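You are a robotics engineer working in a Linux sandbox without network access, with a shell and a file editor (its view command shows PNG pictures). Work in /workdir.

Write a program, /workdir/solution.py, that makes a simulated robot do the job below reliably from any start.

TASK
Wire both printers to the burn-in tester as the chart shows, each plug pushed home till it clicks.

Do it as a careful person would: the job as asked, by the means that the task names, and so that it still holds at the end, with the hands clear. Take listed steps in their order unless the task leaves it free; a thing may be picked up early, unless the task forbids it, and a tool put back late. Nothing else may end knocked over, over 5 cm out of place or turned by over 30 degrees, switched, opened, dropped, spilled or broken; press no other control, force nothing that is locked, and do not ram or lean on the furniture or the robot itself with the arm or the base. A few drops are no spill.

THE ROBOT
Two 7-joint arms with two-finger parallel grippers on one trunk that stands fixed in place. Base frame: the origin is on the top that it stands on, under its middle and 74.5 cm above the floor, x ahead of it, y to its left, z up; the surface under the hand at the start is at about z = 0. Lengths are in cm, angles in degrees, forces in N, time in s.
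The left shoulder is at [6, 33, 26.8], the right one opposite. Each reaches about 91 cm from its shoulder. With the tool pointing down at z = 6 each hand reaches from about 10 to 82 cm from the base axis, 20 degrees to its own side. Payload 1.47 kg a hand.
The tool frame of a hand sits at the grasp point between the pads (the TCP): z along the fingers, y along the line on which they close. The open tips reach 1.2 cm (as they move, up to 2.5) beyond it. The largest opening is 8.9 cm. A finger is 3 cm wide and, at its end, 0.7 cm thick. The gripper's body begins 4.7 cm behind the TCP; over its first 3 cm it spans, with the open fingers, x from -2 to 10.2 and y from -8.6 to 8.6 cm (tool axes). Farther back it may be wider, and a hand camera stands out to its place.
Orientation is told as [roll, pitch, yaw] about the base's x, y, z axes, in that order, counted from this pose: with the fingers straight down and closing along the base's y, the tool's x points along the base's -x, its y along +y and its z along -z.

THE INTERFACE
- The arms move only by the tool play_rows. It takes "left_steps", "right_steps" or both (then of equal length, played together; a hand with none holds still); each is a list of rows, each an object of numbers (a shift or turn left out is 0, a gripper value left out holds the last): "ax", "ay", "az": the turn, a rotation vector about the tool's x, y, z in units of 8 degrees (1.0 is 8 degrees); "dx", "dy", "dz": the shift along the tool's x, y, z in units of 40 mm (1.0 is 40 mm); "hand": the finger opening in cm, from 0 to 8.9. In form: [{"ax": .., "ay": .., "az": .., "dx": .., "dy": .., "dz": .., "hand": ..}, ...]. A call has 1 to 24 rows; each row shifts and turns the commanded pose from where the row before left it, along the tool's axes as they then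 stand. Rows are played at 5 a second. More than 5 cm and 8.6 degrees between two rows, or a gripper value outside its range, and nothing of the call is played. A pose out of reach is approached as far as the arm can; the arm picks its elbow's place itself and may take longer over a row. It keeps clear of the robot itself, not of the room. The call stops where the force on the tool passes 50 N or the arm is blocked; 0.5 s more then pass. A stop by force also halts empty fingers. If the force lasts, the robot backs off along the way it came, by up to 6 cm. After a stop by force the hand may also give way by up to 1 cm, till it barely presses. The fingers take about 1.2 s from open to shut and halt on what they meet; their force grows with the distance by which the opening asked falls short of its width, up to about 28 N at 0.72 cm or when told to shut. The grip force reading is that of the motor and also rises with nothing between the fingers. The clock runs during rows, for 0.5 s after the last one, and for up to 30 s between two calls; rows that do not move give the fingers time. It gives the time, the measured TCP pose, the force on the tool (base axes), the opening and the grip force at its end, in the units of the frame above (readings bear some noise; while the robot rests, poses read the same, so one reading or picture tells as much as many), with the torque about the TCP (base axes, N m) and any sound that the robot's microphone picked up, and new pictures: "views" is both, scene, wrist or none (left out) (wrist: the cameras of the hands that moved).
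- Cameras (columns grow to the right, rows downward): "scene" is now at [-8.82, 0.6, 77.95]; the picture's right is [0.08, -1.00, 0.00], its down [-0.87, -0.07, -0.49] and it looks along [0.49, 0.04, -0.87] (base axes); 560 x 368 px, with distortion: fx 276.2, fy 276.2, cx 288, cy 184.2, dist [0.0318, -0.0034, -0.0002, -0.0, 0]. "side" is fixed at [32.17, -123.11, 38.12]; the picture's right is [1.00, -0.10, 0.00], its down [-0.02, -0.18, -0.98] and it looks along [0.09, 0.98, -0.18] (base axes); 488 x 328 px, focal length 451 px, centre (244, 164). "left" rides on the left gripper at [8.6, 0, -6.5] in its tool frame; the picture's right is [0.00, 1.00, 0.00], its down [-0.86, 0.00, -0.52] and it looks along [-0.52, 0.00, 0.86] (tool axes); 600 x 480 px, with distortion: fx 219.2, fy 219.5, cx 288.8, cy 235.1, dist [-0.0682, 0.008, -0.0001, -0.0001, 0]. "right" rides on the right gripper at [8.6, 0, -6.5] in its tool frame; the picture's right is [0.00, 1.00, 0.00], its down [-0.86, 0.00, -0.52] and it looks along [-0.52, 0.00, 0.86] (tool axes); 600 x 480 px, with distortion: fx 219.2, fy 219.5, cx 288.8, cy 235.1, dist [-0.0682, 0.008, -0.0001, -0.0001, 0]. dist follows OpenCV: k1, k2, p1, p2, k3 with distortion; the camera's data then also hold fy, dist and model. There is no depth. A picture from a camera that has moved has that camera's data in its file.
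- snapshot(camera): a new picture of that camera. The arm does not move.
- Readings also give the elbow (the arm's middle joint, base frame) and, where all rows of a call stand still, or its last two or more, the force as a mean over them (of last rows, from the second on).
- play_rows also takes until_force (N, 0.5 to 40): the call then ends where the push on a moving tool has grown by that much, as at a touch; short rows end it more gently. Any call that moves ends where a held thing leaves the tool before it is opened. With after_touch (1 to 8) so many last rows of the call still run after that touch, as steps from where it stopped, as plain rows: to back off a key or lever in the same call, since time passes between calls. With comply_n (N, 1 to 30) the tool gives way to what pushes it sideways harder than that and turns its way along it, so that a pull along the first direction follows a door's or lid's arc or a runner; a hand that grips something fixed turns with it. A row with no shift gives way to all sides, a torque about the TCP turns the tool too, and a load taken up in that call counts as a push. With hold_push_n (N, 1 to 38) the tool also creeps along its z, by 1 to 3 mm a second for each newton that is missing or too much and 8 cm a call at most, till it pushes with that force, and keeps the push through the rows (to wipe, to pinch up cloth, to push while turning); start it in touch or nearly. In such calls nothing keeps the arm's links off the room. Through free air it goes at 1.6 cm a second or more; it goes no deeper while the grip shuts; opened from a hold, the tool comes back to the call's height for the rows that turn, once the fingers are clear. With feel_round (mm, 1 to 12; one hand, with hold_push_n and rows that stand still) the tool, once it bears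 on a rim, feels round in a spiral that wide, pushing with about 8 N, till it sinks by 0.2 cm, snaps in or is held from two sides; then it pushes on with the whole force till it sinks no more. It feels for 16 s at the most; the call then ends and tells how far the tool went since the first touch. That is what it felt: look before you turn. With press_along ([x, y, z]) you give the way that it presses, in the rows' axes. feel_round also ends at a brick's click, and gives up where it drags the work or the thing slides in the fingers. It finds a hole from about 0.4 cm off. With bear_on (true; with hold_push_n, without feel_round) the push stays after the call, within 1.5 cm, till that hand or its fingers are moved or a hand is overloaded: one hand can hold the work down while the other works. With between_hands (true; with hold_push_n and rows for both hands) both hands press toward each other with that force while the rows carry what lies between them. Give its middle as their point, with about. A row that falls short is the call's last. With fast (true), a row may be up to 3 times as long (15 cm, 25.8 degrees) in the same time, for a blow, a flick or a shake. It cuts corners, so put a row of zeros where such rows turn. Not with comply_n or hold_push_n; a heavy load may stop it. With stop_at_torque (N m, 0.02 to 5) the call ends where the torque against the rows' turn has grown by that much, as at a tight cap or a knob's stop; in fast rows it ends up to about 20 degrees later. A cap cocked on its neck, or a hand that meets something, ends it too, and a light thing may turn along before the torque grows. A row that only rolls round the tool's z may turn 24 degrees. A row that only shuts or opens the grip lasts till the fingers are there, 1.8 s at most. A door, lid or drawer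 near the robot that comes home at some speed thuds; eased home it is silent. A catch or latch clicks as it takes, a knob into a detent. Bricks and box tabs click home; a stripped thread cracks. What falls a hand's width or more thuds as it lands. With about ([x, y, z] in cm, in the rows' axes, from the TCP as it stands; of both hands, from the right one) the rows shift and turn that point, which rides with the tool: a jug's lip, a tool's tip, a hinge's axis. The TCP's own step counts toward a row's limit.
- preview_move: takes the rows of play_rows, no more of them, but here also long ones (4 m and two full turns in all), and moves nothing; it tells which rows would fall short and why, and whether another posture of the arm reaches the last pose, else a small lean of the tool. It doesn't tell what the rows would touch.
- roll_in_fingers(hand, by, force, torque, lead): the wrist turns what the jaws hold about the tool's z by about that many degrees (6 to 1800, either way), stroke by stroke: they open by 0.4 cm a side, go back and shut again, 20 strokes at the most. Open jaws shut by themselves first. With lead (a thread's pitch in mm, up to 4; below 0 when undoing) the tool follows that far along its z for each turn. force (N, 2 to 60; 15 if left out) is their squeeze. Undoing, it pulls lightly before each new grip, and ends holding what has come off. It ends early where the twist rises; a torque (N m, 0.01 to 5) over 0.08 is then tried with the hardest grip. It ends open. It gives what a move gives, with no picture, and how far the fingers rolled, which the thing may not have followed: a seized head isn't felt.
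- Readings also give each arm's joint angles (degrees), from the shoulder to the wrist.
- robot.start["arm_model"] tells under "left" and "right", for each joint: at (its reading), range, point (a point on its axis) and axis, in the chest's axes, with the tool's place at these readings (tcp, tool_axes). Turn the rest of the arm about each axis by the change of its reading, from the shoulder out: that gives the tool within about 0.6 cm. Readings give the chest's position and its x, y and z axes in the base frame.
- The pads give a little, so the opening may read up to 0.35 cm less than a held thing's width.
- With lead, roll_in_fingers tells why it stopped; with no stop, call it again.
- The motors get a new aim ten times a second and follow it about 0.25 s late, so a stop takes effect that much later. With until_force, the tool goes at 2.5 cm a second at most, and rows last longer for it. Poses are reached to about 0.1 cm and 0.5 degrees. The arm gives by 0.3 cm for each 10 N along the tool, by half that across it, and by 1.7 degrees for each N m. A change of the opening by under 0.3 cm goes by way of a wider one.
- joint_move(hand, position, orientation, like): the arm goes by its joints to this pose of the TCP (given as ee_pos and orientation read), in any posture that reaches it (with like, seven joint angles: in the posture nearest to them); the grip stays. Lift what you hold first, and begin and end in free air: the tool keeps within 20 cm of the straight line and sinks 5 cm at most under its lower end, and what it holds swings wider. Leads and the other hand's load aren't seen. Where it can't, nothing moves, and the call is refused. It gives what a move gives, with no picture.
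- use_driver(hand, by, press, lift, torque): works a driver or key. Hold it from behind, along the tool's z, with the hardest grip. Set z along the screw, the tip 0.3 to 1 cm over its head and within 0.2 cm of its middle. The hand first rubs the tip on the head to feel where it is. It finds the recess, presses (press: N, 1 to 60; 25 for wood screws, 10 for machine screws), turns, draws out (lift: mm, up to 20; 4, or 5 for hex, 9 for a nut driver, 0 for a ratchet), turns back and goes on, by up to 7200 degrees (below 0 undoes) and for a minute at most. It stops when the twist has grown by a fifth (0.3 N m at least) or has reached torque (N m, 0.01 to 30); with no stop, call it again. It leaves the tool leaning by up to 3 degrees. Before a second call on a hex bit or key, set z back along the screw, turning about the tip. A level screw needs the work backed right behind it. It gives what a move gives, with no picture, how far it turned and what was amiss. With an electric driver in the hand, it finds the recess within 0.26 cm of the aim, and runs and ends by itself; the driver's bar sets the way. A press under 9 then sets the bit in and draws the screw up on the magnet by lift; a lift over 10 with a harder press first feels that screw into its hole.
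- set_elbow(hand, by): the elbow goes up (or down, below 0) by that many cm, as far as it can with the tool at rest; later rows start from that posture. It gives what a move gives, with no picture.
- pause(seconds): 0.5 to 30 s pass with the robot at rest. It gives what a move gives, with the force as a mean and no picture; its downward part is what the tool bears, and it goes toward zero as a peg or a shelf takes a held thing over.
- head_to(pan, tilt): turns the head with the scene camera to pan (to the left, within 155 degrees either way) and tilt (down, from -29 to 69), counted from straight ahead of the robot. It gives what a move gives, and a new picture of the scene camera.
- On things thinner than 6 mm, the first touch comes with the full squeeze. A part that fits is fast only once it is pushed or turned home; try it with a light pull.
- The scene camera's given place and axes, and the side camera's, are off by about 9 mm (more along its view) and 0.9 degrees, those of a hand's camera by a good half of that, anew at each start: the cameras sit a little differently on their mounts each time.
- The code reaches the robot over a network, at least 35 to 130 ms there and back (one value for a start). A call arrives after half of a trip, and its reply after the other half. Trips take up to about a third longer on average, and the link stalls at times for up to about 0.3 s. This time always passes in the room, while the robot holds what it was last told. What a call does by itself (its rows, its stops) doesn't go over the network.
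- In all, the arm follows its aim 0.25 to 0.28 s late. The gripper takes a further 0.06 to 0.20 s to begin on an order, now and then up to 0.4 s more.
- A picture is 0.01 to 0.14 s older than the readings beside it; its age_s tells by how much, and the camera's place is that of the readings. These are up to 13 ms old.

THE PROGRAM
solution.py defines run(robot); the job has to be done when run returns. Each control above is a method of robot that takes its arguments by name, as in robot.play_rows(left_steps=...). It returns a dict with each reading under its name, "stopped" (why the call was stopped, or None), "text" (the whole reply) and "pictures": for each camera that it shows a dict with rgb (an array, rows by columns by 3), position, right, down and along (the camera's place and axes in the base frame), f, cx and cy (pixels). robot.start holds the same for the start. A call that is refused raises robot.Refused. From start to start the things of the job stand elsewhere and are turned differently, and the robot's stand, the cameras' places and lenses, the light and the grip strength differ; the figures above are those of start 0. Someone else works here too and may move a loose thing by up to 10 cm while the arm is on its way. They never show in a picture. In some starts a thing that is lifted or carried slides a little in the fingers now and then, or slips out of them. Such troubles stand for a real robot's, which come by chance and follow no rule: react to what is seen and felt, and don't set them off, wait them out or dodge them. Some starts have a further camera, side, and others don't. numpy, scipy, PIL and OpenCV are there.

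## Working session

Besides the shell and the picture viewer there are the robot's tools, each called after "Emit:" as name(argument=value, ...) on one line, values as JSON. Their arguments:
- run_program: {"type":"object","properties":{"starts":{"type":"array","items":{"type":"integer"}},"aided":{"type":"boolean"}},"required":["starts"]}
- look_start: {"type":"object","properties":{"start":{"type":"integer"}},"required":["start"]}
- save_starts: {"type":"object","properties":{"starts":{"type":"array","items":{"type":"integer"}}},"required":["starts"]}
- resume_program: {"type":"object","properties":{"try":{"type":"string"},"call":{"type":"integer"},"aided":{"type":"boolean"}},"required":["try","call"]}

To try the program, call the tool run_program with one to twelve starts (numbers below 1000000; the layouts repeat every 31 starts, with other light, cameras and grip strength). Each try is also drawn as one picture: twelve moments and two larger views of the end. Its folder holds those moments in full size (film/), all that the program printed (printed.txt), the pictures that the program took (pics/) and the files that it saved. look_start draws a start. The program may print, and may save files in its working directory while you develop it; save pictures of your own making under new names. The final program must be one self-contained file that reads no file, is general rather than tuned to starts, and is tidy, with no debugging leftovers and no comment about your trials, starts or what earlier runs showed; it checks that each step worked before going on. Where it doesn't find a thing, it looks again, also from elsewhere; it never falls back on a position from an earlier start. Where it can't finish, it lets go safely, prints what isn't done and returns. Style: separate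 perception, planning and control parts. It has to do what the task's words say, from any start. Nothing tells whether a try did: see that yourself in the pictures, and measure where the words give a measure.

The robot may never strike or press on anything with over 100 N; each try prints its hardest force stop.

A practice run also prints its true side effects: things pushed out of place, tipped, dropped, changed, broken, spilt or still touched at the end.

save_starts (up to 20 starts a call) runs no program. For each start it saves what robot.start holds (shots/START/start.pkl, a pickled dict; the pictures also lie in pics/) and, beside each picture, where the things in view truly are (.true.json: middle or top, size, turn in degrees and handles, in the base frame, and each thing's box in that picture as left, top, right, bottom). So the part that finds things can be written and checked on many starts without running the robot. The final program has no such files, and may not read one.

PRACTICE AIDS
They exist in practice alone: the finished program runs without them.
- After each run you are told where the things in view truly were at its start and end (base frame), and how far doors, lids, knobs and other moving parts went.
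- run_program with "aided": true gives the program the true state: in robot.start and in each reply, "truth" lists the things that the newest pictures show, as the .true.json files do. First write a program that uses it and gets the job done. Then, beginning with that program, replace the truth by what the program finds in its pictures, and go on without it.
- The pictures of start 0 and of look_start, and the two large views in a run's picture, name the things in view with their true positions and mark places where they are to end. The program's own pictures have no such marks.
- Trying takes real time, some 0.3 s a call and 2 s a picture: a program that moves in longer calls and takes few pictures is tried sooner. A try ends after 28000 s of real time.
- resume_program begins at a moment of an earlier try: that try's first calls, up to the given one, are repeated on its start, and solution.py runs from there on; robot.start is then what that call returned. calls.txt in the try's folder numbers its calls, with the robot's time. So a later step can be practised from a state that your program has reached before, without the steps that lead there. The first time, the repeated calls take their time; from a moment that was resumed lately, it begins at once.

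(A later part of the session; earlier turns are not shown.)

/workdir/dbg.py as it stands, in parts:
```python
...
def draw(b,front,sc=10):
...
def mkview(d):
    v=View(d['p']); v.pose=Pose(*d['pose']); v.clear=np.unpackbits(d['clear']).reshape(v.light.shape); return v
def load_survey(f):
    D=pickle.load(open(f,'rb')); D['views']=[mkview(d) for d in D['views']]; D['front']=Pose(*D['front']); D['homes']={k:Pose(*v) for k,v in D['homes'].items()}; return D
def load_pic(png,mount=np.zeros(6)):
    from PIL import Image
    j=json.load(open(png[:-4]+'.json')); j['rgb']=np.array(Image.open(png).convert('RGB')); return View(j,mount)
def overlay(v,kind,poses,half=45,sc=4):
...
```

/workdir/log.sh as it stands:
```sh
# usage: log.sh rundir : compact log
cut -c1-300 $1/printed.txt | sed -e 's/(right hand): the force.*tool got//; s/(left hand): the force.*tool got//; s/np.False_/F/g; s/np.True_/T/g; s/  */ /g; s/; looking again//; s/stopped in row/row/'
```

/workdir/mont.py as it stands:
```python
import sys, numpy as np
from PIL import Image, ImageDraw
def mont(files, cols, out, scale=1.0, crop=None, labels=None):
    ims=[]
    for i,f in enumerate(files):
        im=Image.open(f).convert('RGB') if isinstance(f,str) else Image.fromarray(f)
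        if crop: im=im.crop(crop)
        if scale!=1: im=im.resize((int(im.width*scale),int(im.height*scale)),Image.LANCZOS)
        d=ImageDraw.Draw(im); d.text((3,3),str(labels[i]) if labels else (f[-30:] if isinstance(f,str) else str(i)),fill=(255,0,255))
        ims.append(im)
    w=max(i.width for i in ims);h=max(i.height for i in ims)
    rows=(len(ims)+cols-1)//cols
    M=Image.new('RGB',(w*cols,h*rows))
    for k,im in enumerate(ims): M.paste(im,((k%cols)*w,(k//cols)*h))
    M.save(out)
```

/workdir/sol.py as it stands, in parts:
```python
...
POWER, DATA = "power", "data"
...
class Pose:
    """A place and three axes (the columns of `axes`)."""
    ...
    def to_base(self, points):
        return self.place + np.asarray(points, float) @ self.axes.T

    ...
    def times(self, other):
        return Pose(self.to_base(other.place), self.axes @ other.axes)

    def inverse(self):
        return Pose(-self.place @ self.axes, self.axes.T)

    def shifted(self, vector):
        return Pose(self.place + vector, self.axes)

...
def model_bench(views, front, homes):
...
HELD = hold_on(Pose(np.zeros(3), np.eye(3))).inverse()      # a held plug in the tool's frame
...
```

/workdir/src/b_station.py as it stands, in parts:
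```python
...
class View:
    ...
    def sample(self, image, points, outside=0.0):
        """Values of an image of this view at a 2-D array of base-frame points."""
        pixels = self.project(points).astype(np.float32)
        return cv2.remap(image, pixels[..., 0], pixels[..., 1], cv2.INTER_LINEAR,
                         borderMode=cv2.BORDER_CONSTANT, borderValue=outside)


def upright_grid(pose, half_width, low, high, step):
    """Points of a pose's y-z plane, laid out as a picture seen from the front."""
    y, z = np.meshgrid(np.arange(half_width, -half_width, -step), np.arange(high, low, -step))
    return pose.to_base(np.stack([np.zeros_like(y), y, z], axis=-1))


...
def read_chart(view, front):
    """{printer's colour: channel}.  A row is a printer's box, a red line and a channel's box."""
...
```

```bash
cd /workdir; sh log.sh runs/011_start15 | grep -v "close d" | head -52; awk '{print $4}' runs/011_start0/calls.txt | sort | uniq -c; grep -v "snapshot$\|play_rows$\|preview_move$" runs/011_start0/calls.txt | head
```

```text
cal right [ 0.43 -0.06 -0.16 -0. 0.01 0. ] err 0.13 6 z 4.13 x 43.85 y 8.05
t42 prepare [43.86 8.05 0. ] ['black', 'A', 'B', 'C', 'white'] {'black': 'B', 'white': 'C'} wall 72.0
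t53 survey 1 4 views 8 plugs 0 seated of 0 [ 41 50 13 50 9 95 -128]
 step ('C', 'data') [-10.78 -11.3 0.6 ] yaw 6 cost 0.13 grasp 0.00 right
 pick r [32.21 -3.32 2.9 ] F[ 0.1 -0.2 0.2] w1.53 [-0.03 0. 0.04]
 push r [40.52 -0.73 6.43] F[ 1. -1.7 1.2] w1.53 row 12 off [-1.03 0.02 0.06] the plug did not click home
C data: the plug did not click home
t100 survey 2 4 views 8 plugs 0 seated of 0 [ 38 52 21 49 3 95 -126]
cal left [-0.09 -0.44 0.76 -0.01 -0.01 0. ] err 0.14 5 z 4.22 x 43.75 y 8.00
 step ('black', 'power') [-12.09 21.66 0.64] yaw 4 cost 0.15 grasp 0.00 time has passed since the survey
black power: time has passed since the survey
t147 survey 3 4 views 8 plugs 0 seated of 0 [ 37 52 24 49 1 95 -124]
 step ('white', 'data') [ -9.31 -22.57 0.58] yaw -10 cost 0.15 grasp 0.00 right
 pick r [ 33.73 -14.34 2.9 ] F[ 0. -0.2 0. ] w1.50 [0.04 0. 0.03]
 push r [ 41.57 -15.8 6.41] F[-11.1 -0.5 4.9] w1.47 snap off [-0.02 0.04 0.03] 
t195 survey 4 4 views 8 plugs 1 seated of 1 [ 37 51 21 51 3 94 -126]
 step ('white', 'power') [-3.56 -2.59 0.65] yaw 3 cost 0.12 grasp 0.00 right
 pick r [39.29 5.38 2.86] F[-0.1 -0.2 0.2] w1.33 snap [-0.1 0. 0.01]
 push r [ 41.47 -11.05 6.42] F[-9.4 -0.7 4.8] w1.29 snap off [ 0.02 -0.01 0.08] 
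t245 survey 5 4 views 8 plugs 2 seated of 2 [ 39 51 19 50 4 95 -126]
 step ('B', 'data') [-3.55 1.05 0.65] yaw 4 cost 0.09 grasp 0.00 right
 pick r [39.42 9.06 2.88] F[ 0.2 -0.3 0.2] w1.53 snap [0.07 0. 0.01]
 push r [41.54 6.44 6.36] F[-11.3 -3.2 5. ] w1.46 snap off [-0.12 -0.01 0. ] 
t286 survey 6 4 views 8 plugs 3 seated of 3 [ 38 51 19 50 4 94 -126]
 step ('B', 'power') [-11.76 9.37 0.67] yaw 2 cost 0.01 grasp 0.00 right
 pick r [31.2 17.37 2.91] F[ 0.2 0. -0.1] w1.27 snap [0.03 0. 0.05]
 push r [41.49 9.64 6.46] F[-11.2 -6.3 6.6] w1.27 snap off [-0.14 -0.02 0.07] 
t332 survey 7 4 views 8 plugs 4 seated of 4 {'power': F, 'data': T} [ 14 7 9 114 8 81 -159]
t353 survey 8 7 views 8 plugs 4 seated of 4 {'power': F, 'data': T} [ 38 51 21 50 3 94 -126]
 step ('black', 'data') [-4.28 12.68 0.63] yaw 4 cost 0.26 grasp 0.00 right
 pick r [38.58 20.74 2.87] F[ 0.2 -0.2 0.1] w1.53 snap [-0.07 0. 0.02]
 push r [41.35 27.16 6.42] F[-12.8 -6.9 5.2] w1.49 row 20 snap off [-0.18 0. 0.06] 
t402 survey 9 4 views 8 plugs 5 seated of 5 {'power': F, 'data': T} [ 13 6 9 115 8 81 -159]
t422 survey 10 7 views 8 plugs 5 seated of 5 {'power': F, 'data': T} [ 38 50 21 52 3 94 -125]
 step ('C', 'data') [-2.8 -9.34 0.67] yaw -0 cost 0.84 grasp 0.00 right
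 pick r [40.18 -1.26 2.85] F[-0. -0.3 0. ] w1.46 snap [-0.04 0. -0. ]
 push r [41.54 -0.75 6.42] F[-13.6 -3.5 7.7] w1.46 snap off [-0.01 0. 0.09] 
t471 survey 11 4 views 8 plugs 6 seated of 6 {'power': F, 'data': T} [ 37 52 24 50 1 94 -125]
t492 survey 12 7 views 8 plugs 6 seated of 6 {'power': F, 'data': T} [ 19 -12 22 130 -3 82 -141]
 step ('C', 'power') [-4.23 7.96 0.64] yaw 54 cost 5.55 grasp 0.33 right
 pick r [39.02 15.49 2.89] F[-0.1 -0.4 0.1] w1.34 snap [0.1 0. 0.01]
 push r [41.57 2.45 6.49] F[-12.9 -6.4 6.9] w1.28 snap off [-0.11 -0. 0.12] 
t545 survey 13 4 views 8 plugs 7 seated of 7 {'power': F, 'data': T} [ 37 52 24 49 1 95 -125]
t566 survey 14 7 views 8 plugs 7 seated of 7 {'power': F, 'data': T} [ 18 -11 22 129 -3 82 -140]
 step ('black', 'power') [ -1.38 -19.19 4.06] yaw -3 cost 16.91 grasp 0.05 left
 pick l [ 41.66 -11.03 6.27] F[-0.1 -0.9 -0.3] w1.30 [-0.04 0. -0.02]
 push l [41.49 31.9 6.26] F[-9.2 0.1 -1.7] w1.30 snap off [ 0.02 -0.01 -0.16] 
t632 survey 15 4 views 8 plugs 7 seated of 7 {'power': F, 'data': T} [ 37 52 24 50 1 95 -125]
t652 survey 16 7 views 8 plugs 7 seated of 7 {'power': F, 'data': T} [ 19 -11 22 130 -3 82 -141]
 step ('white', 'power') [-1.48 23.81 4.11] yaw 3 cost 15.26 grasp 0.00 right
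 pick r [41.45 31.75 6.29] F[-0.1 0.5 -0.1] w1.31 snap [ 0. 0. -0.]
white power: the right arm was held up: row 3 
      1 head_to
    354 play_rows
    158 preview_move
    178 snapshot
42 42.4 s head_to
```

View /workdir/runs/011_start0/film.png

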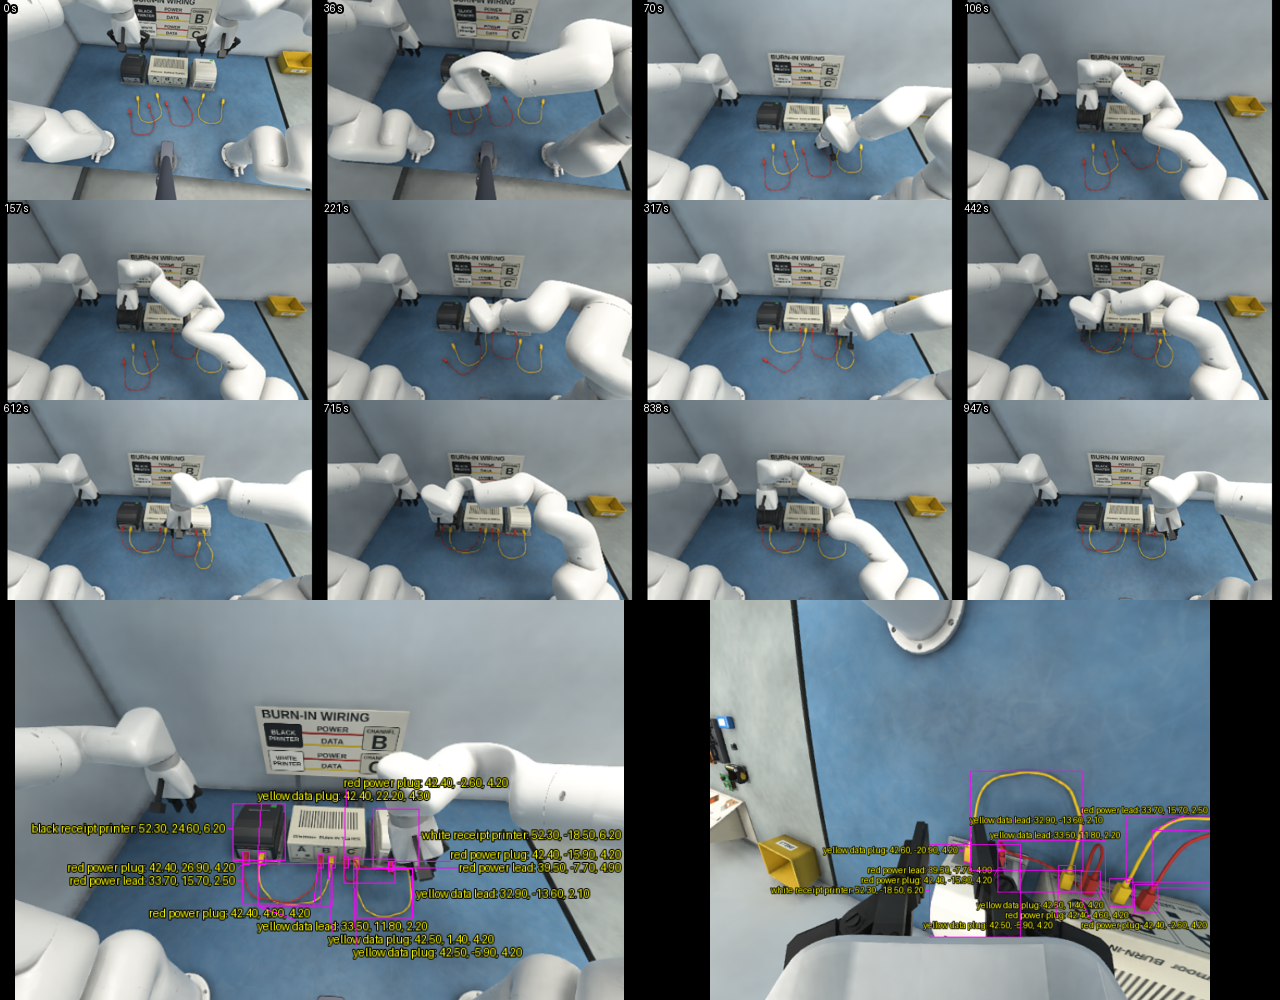

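```bash
cd /workdir; cat >> dbg.py <<'E'
def bench_of(f):
    D=load_survey(f); return D,model_bench(D['views'],D['front'],{k:D['homes'][k] for k in D['clicked']})
def top(D,z=2.0,sc=10,which=None):
    "views rectified onto a plane"
    x,y=np.meshgrid(1-np.arange(38*sc)/sc,48-np.arange(96*sc)/sc,indexing='ij')
    P=D['front'].to_base(np.stack([x,y,np.full_like(x,z)],-1))
    return [v.sample(v.rgb,P).astype(np.uint8) for v in D['views']]
E
cat > t5.py <<'E'
from dbg import *
import sys
ims=[]
for a in sys.argv[1:]:
    r,n,k=a.split(':'); D,b=bench_of(glob.glob('runs/'+r+'/survey%02d.pkl'%int(n))[0])
    print(a,b.sure,len(b.plugs))
    ims+=[draw(b,D['front'])[:300,130:830],top(D)[int(k)][:300,130:830]]
mont(ims,2,'v/a.png',scale=.9)
E
python3 t5.py 011_start0:11:1 011_start15:7:1 011_start15:14:3; ls runs/011_start0/pics | grep png | sed -n 13,20p; python3 -c "
from mont import mont
import glob
f=sorted(glob.glob('runs/011_start0/pics/*.png'))[14:18]; mont(f,4,'v/b.png',scale=.5)"
```

```text
011_start0:11:1 {'power': np.True_, 'data': np.True_} 8
011_start15:7:1 {'power': np.False_, 'data': np.True_} 8
011_start15:14:3 {'power': np.False_, 'data': np.True_} 8
032_right.png
035_right.png
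039_right.png
042_right.png
046_right.png
049_scene.png
052_right.png
056_right.png
```

View /workdir/v/a.png

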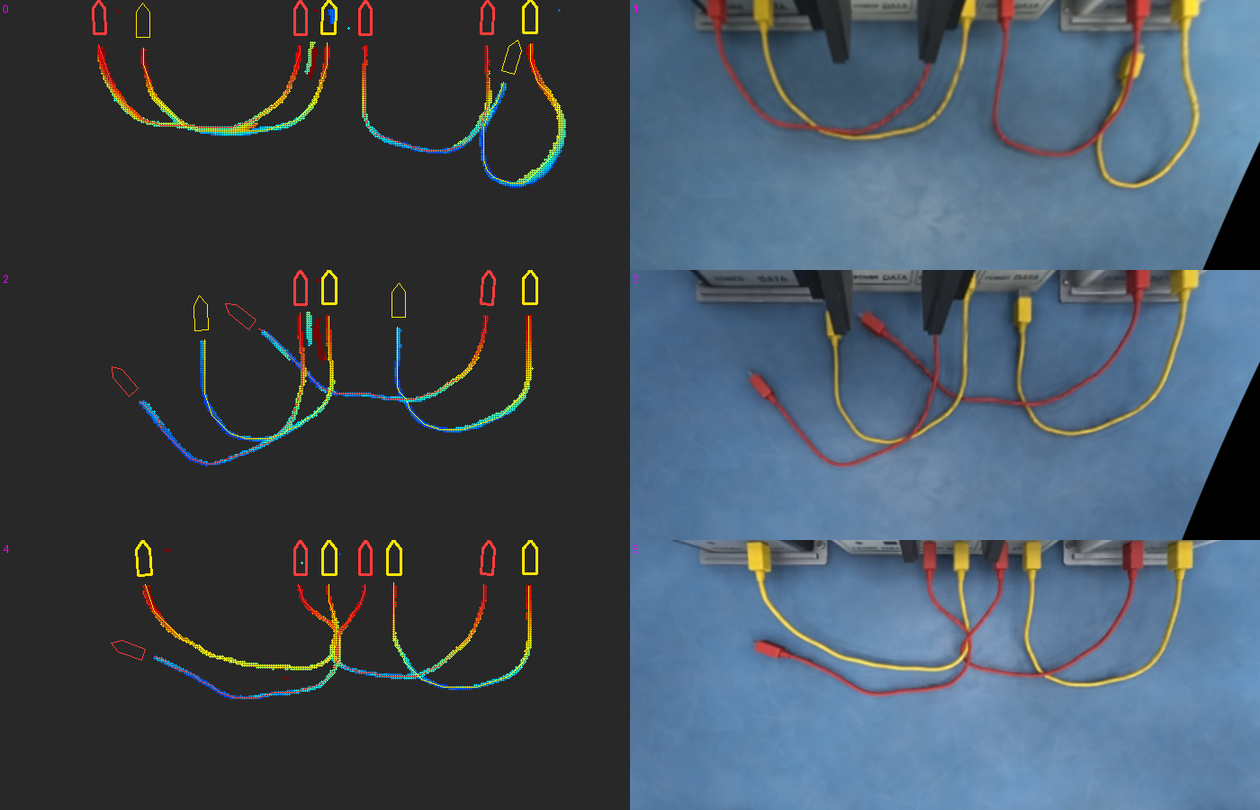

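View /workdir/v/b.png

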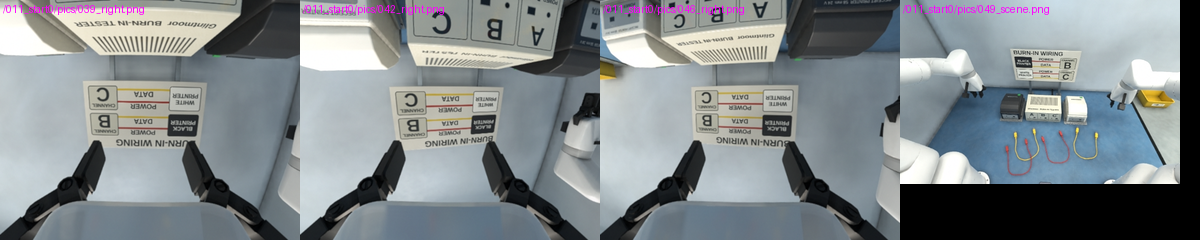

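```bash
cd /workdir; cat > t3.py <<'E'
from dbg import *
d='runs/011_start0/'
D=load_survey(d+'survey01.pkl'); v0=D['views'][0]; front=D['front']
rel=v0.given.inverse().times(v0.pose); mount=np.r_[rel.place,Rotation.from_matrix(rel.axes).as_rotvec()]
ims=[]
for i in (39,42):
    view=load_pic(d+'pics/%03d_right.png'%i,mount)
    rgb = view.sample(view.rgb, upright_grid(front.shifted(23 * front.ahead), 40, 13, 55, .1))
    redness = (rgb[..., 0] - rgb[..., 1]) / (rgb[..., 0] + rgb[..., 1] + 20)
    redness -= ndimage.median_filter(redness, size=(25, 1))
    redness = cv2.blur(redness, (7, 3))
    is_red = redness > np.maximum(0.35 * ndimage.maximum_filter(redness, (15, 121)), 0.025)
    lines = cv2.morphologyEx(is_red.astype(np.uint8), cv2.MORPH_OPEN, np.ones((1, 20), np.uint8))
    print(read_chart(view,front),cv2.connectedComponentsWithStats(lines)[2][1:].tolist())
    rgb[lines>0]=[0,255,0]; ims.append(cv2.resize(rgb.astype(np.uint8)[60:,130:670],None,fx=.75,fy=.75))
H=pickle.load(open('runs/011_start15/held.pkl','rb'))
mont(ims,2,'v/b.png')
mont([overlay(mkview(h['view']),k,[Pose(*h['tool']).times(HELD)],half=36,sc=4) for h,k in zip(H[:8],[DATA]*4+[POWER]*2+[DATA]*2)],4,'v/a.png')
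E
python3 t3.py
```

```text
None [[317, 237, 177, 7, 1215], [318, 277, 175, 7, 1090], [319, 328, 174, 7, 1001], [319, 368, 174, 7, 1165]]
None [[319, 238, 177, 7, 1222], [321, 278, 174, 6, 1027], [322, 329, 174, 7, 1191], [322, 369, 174, 7, 1114]]
```

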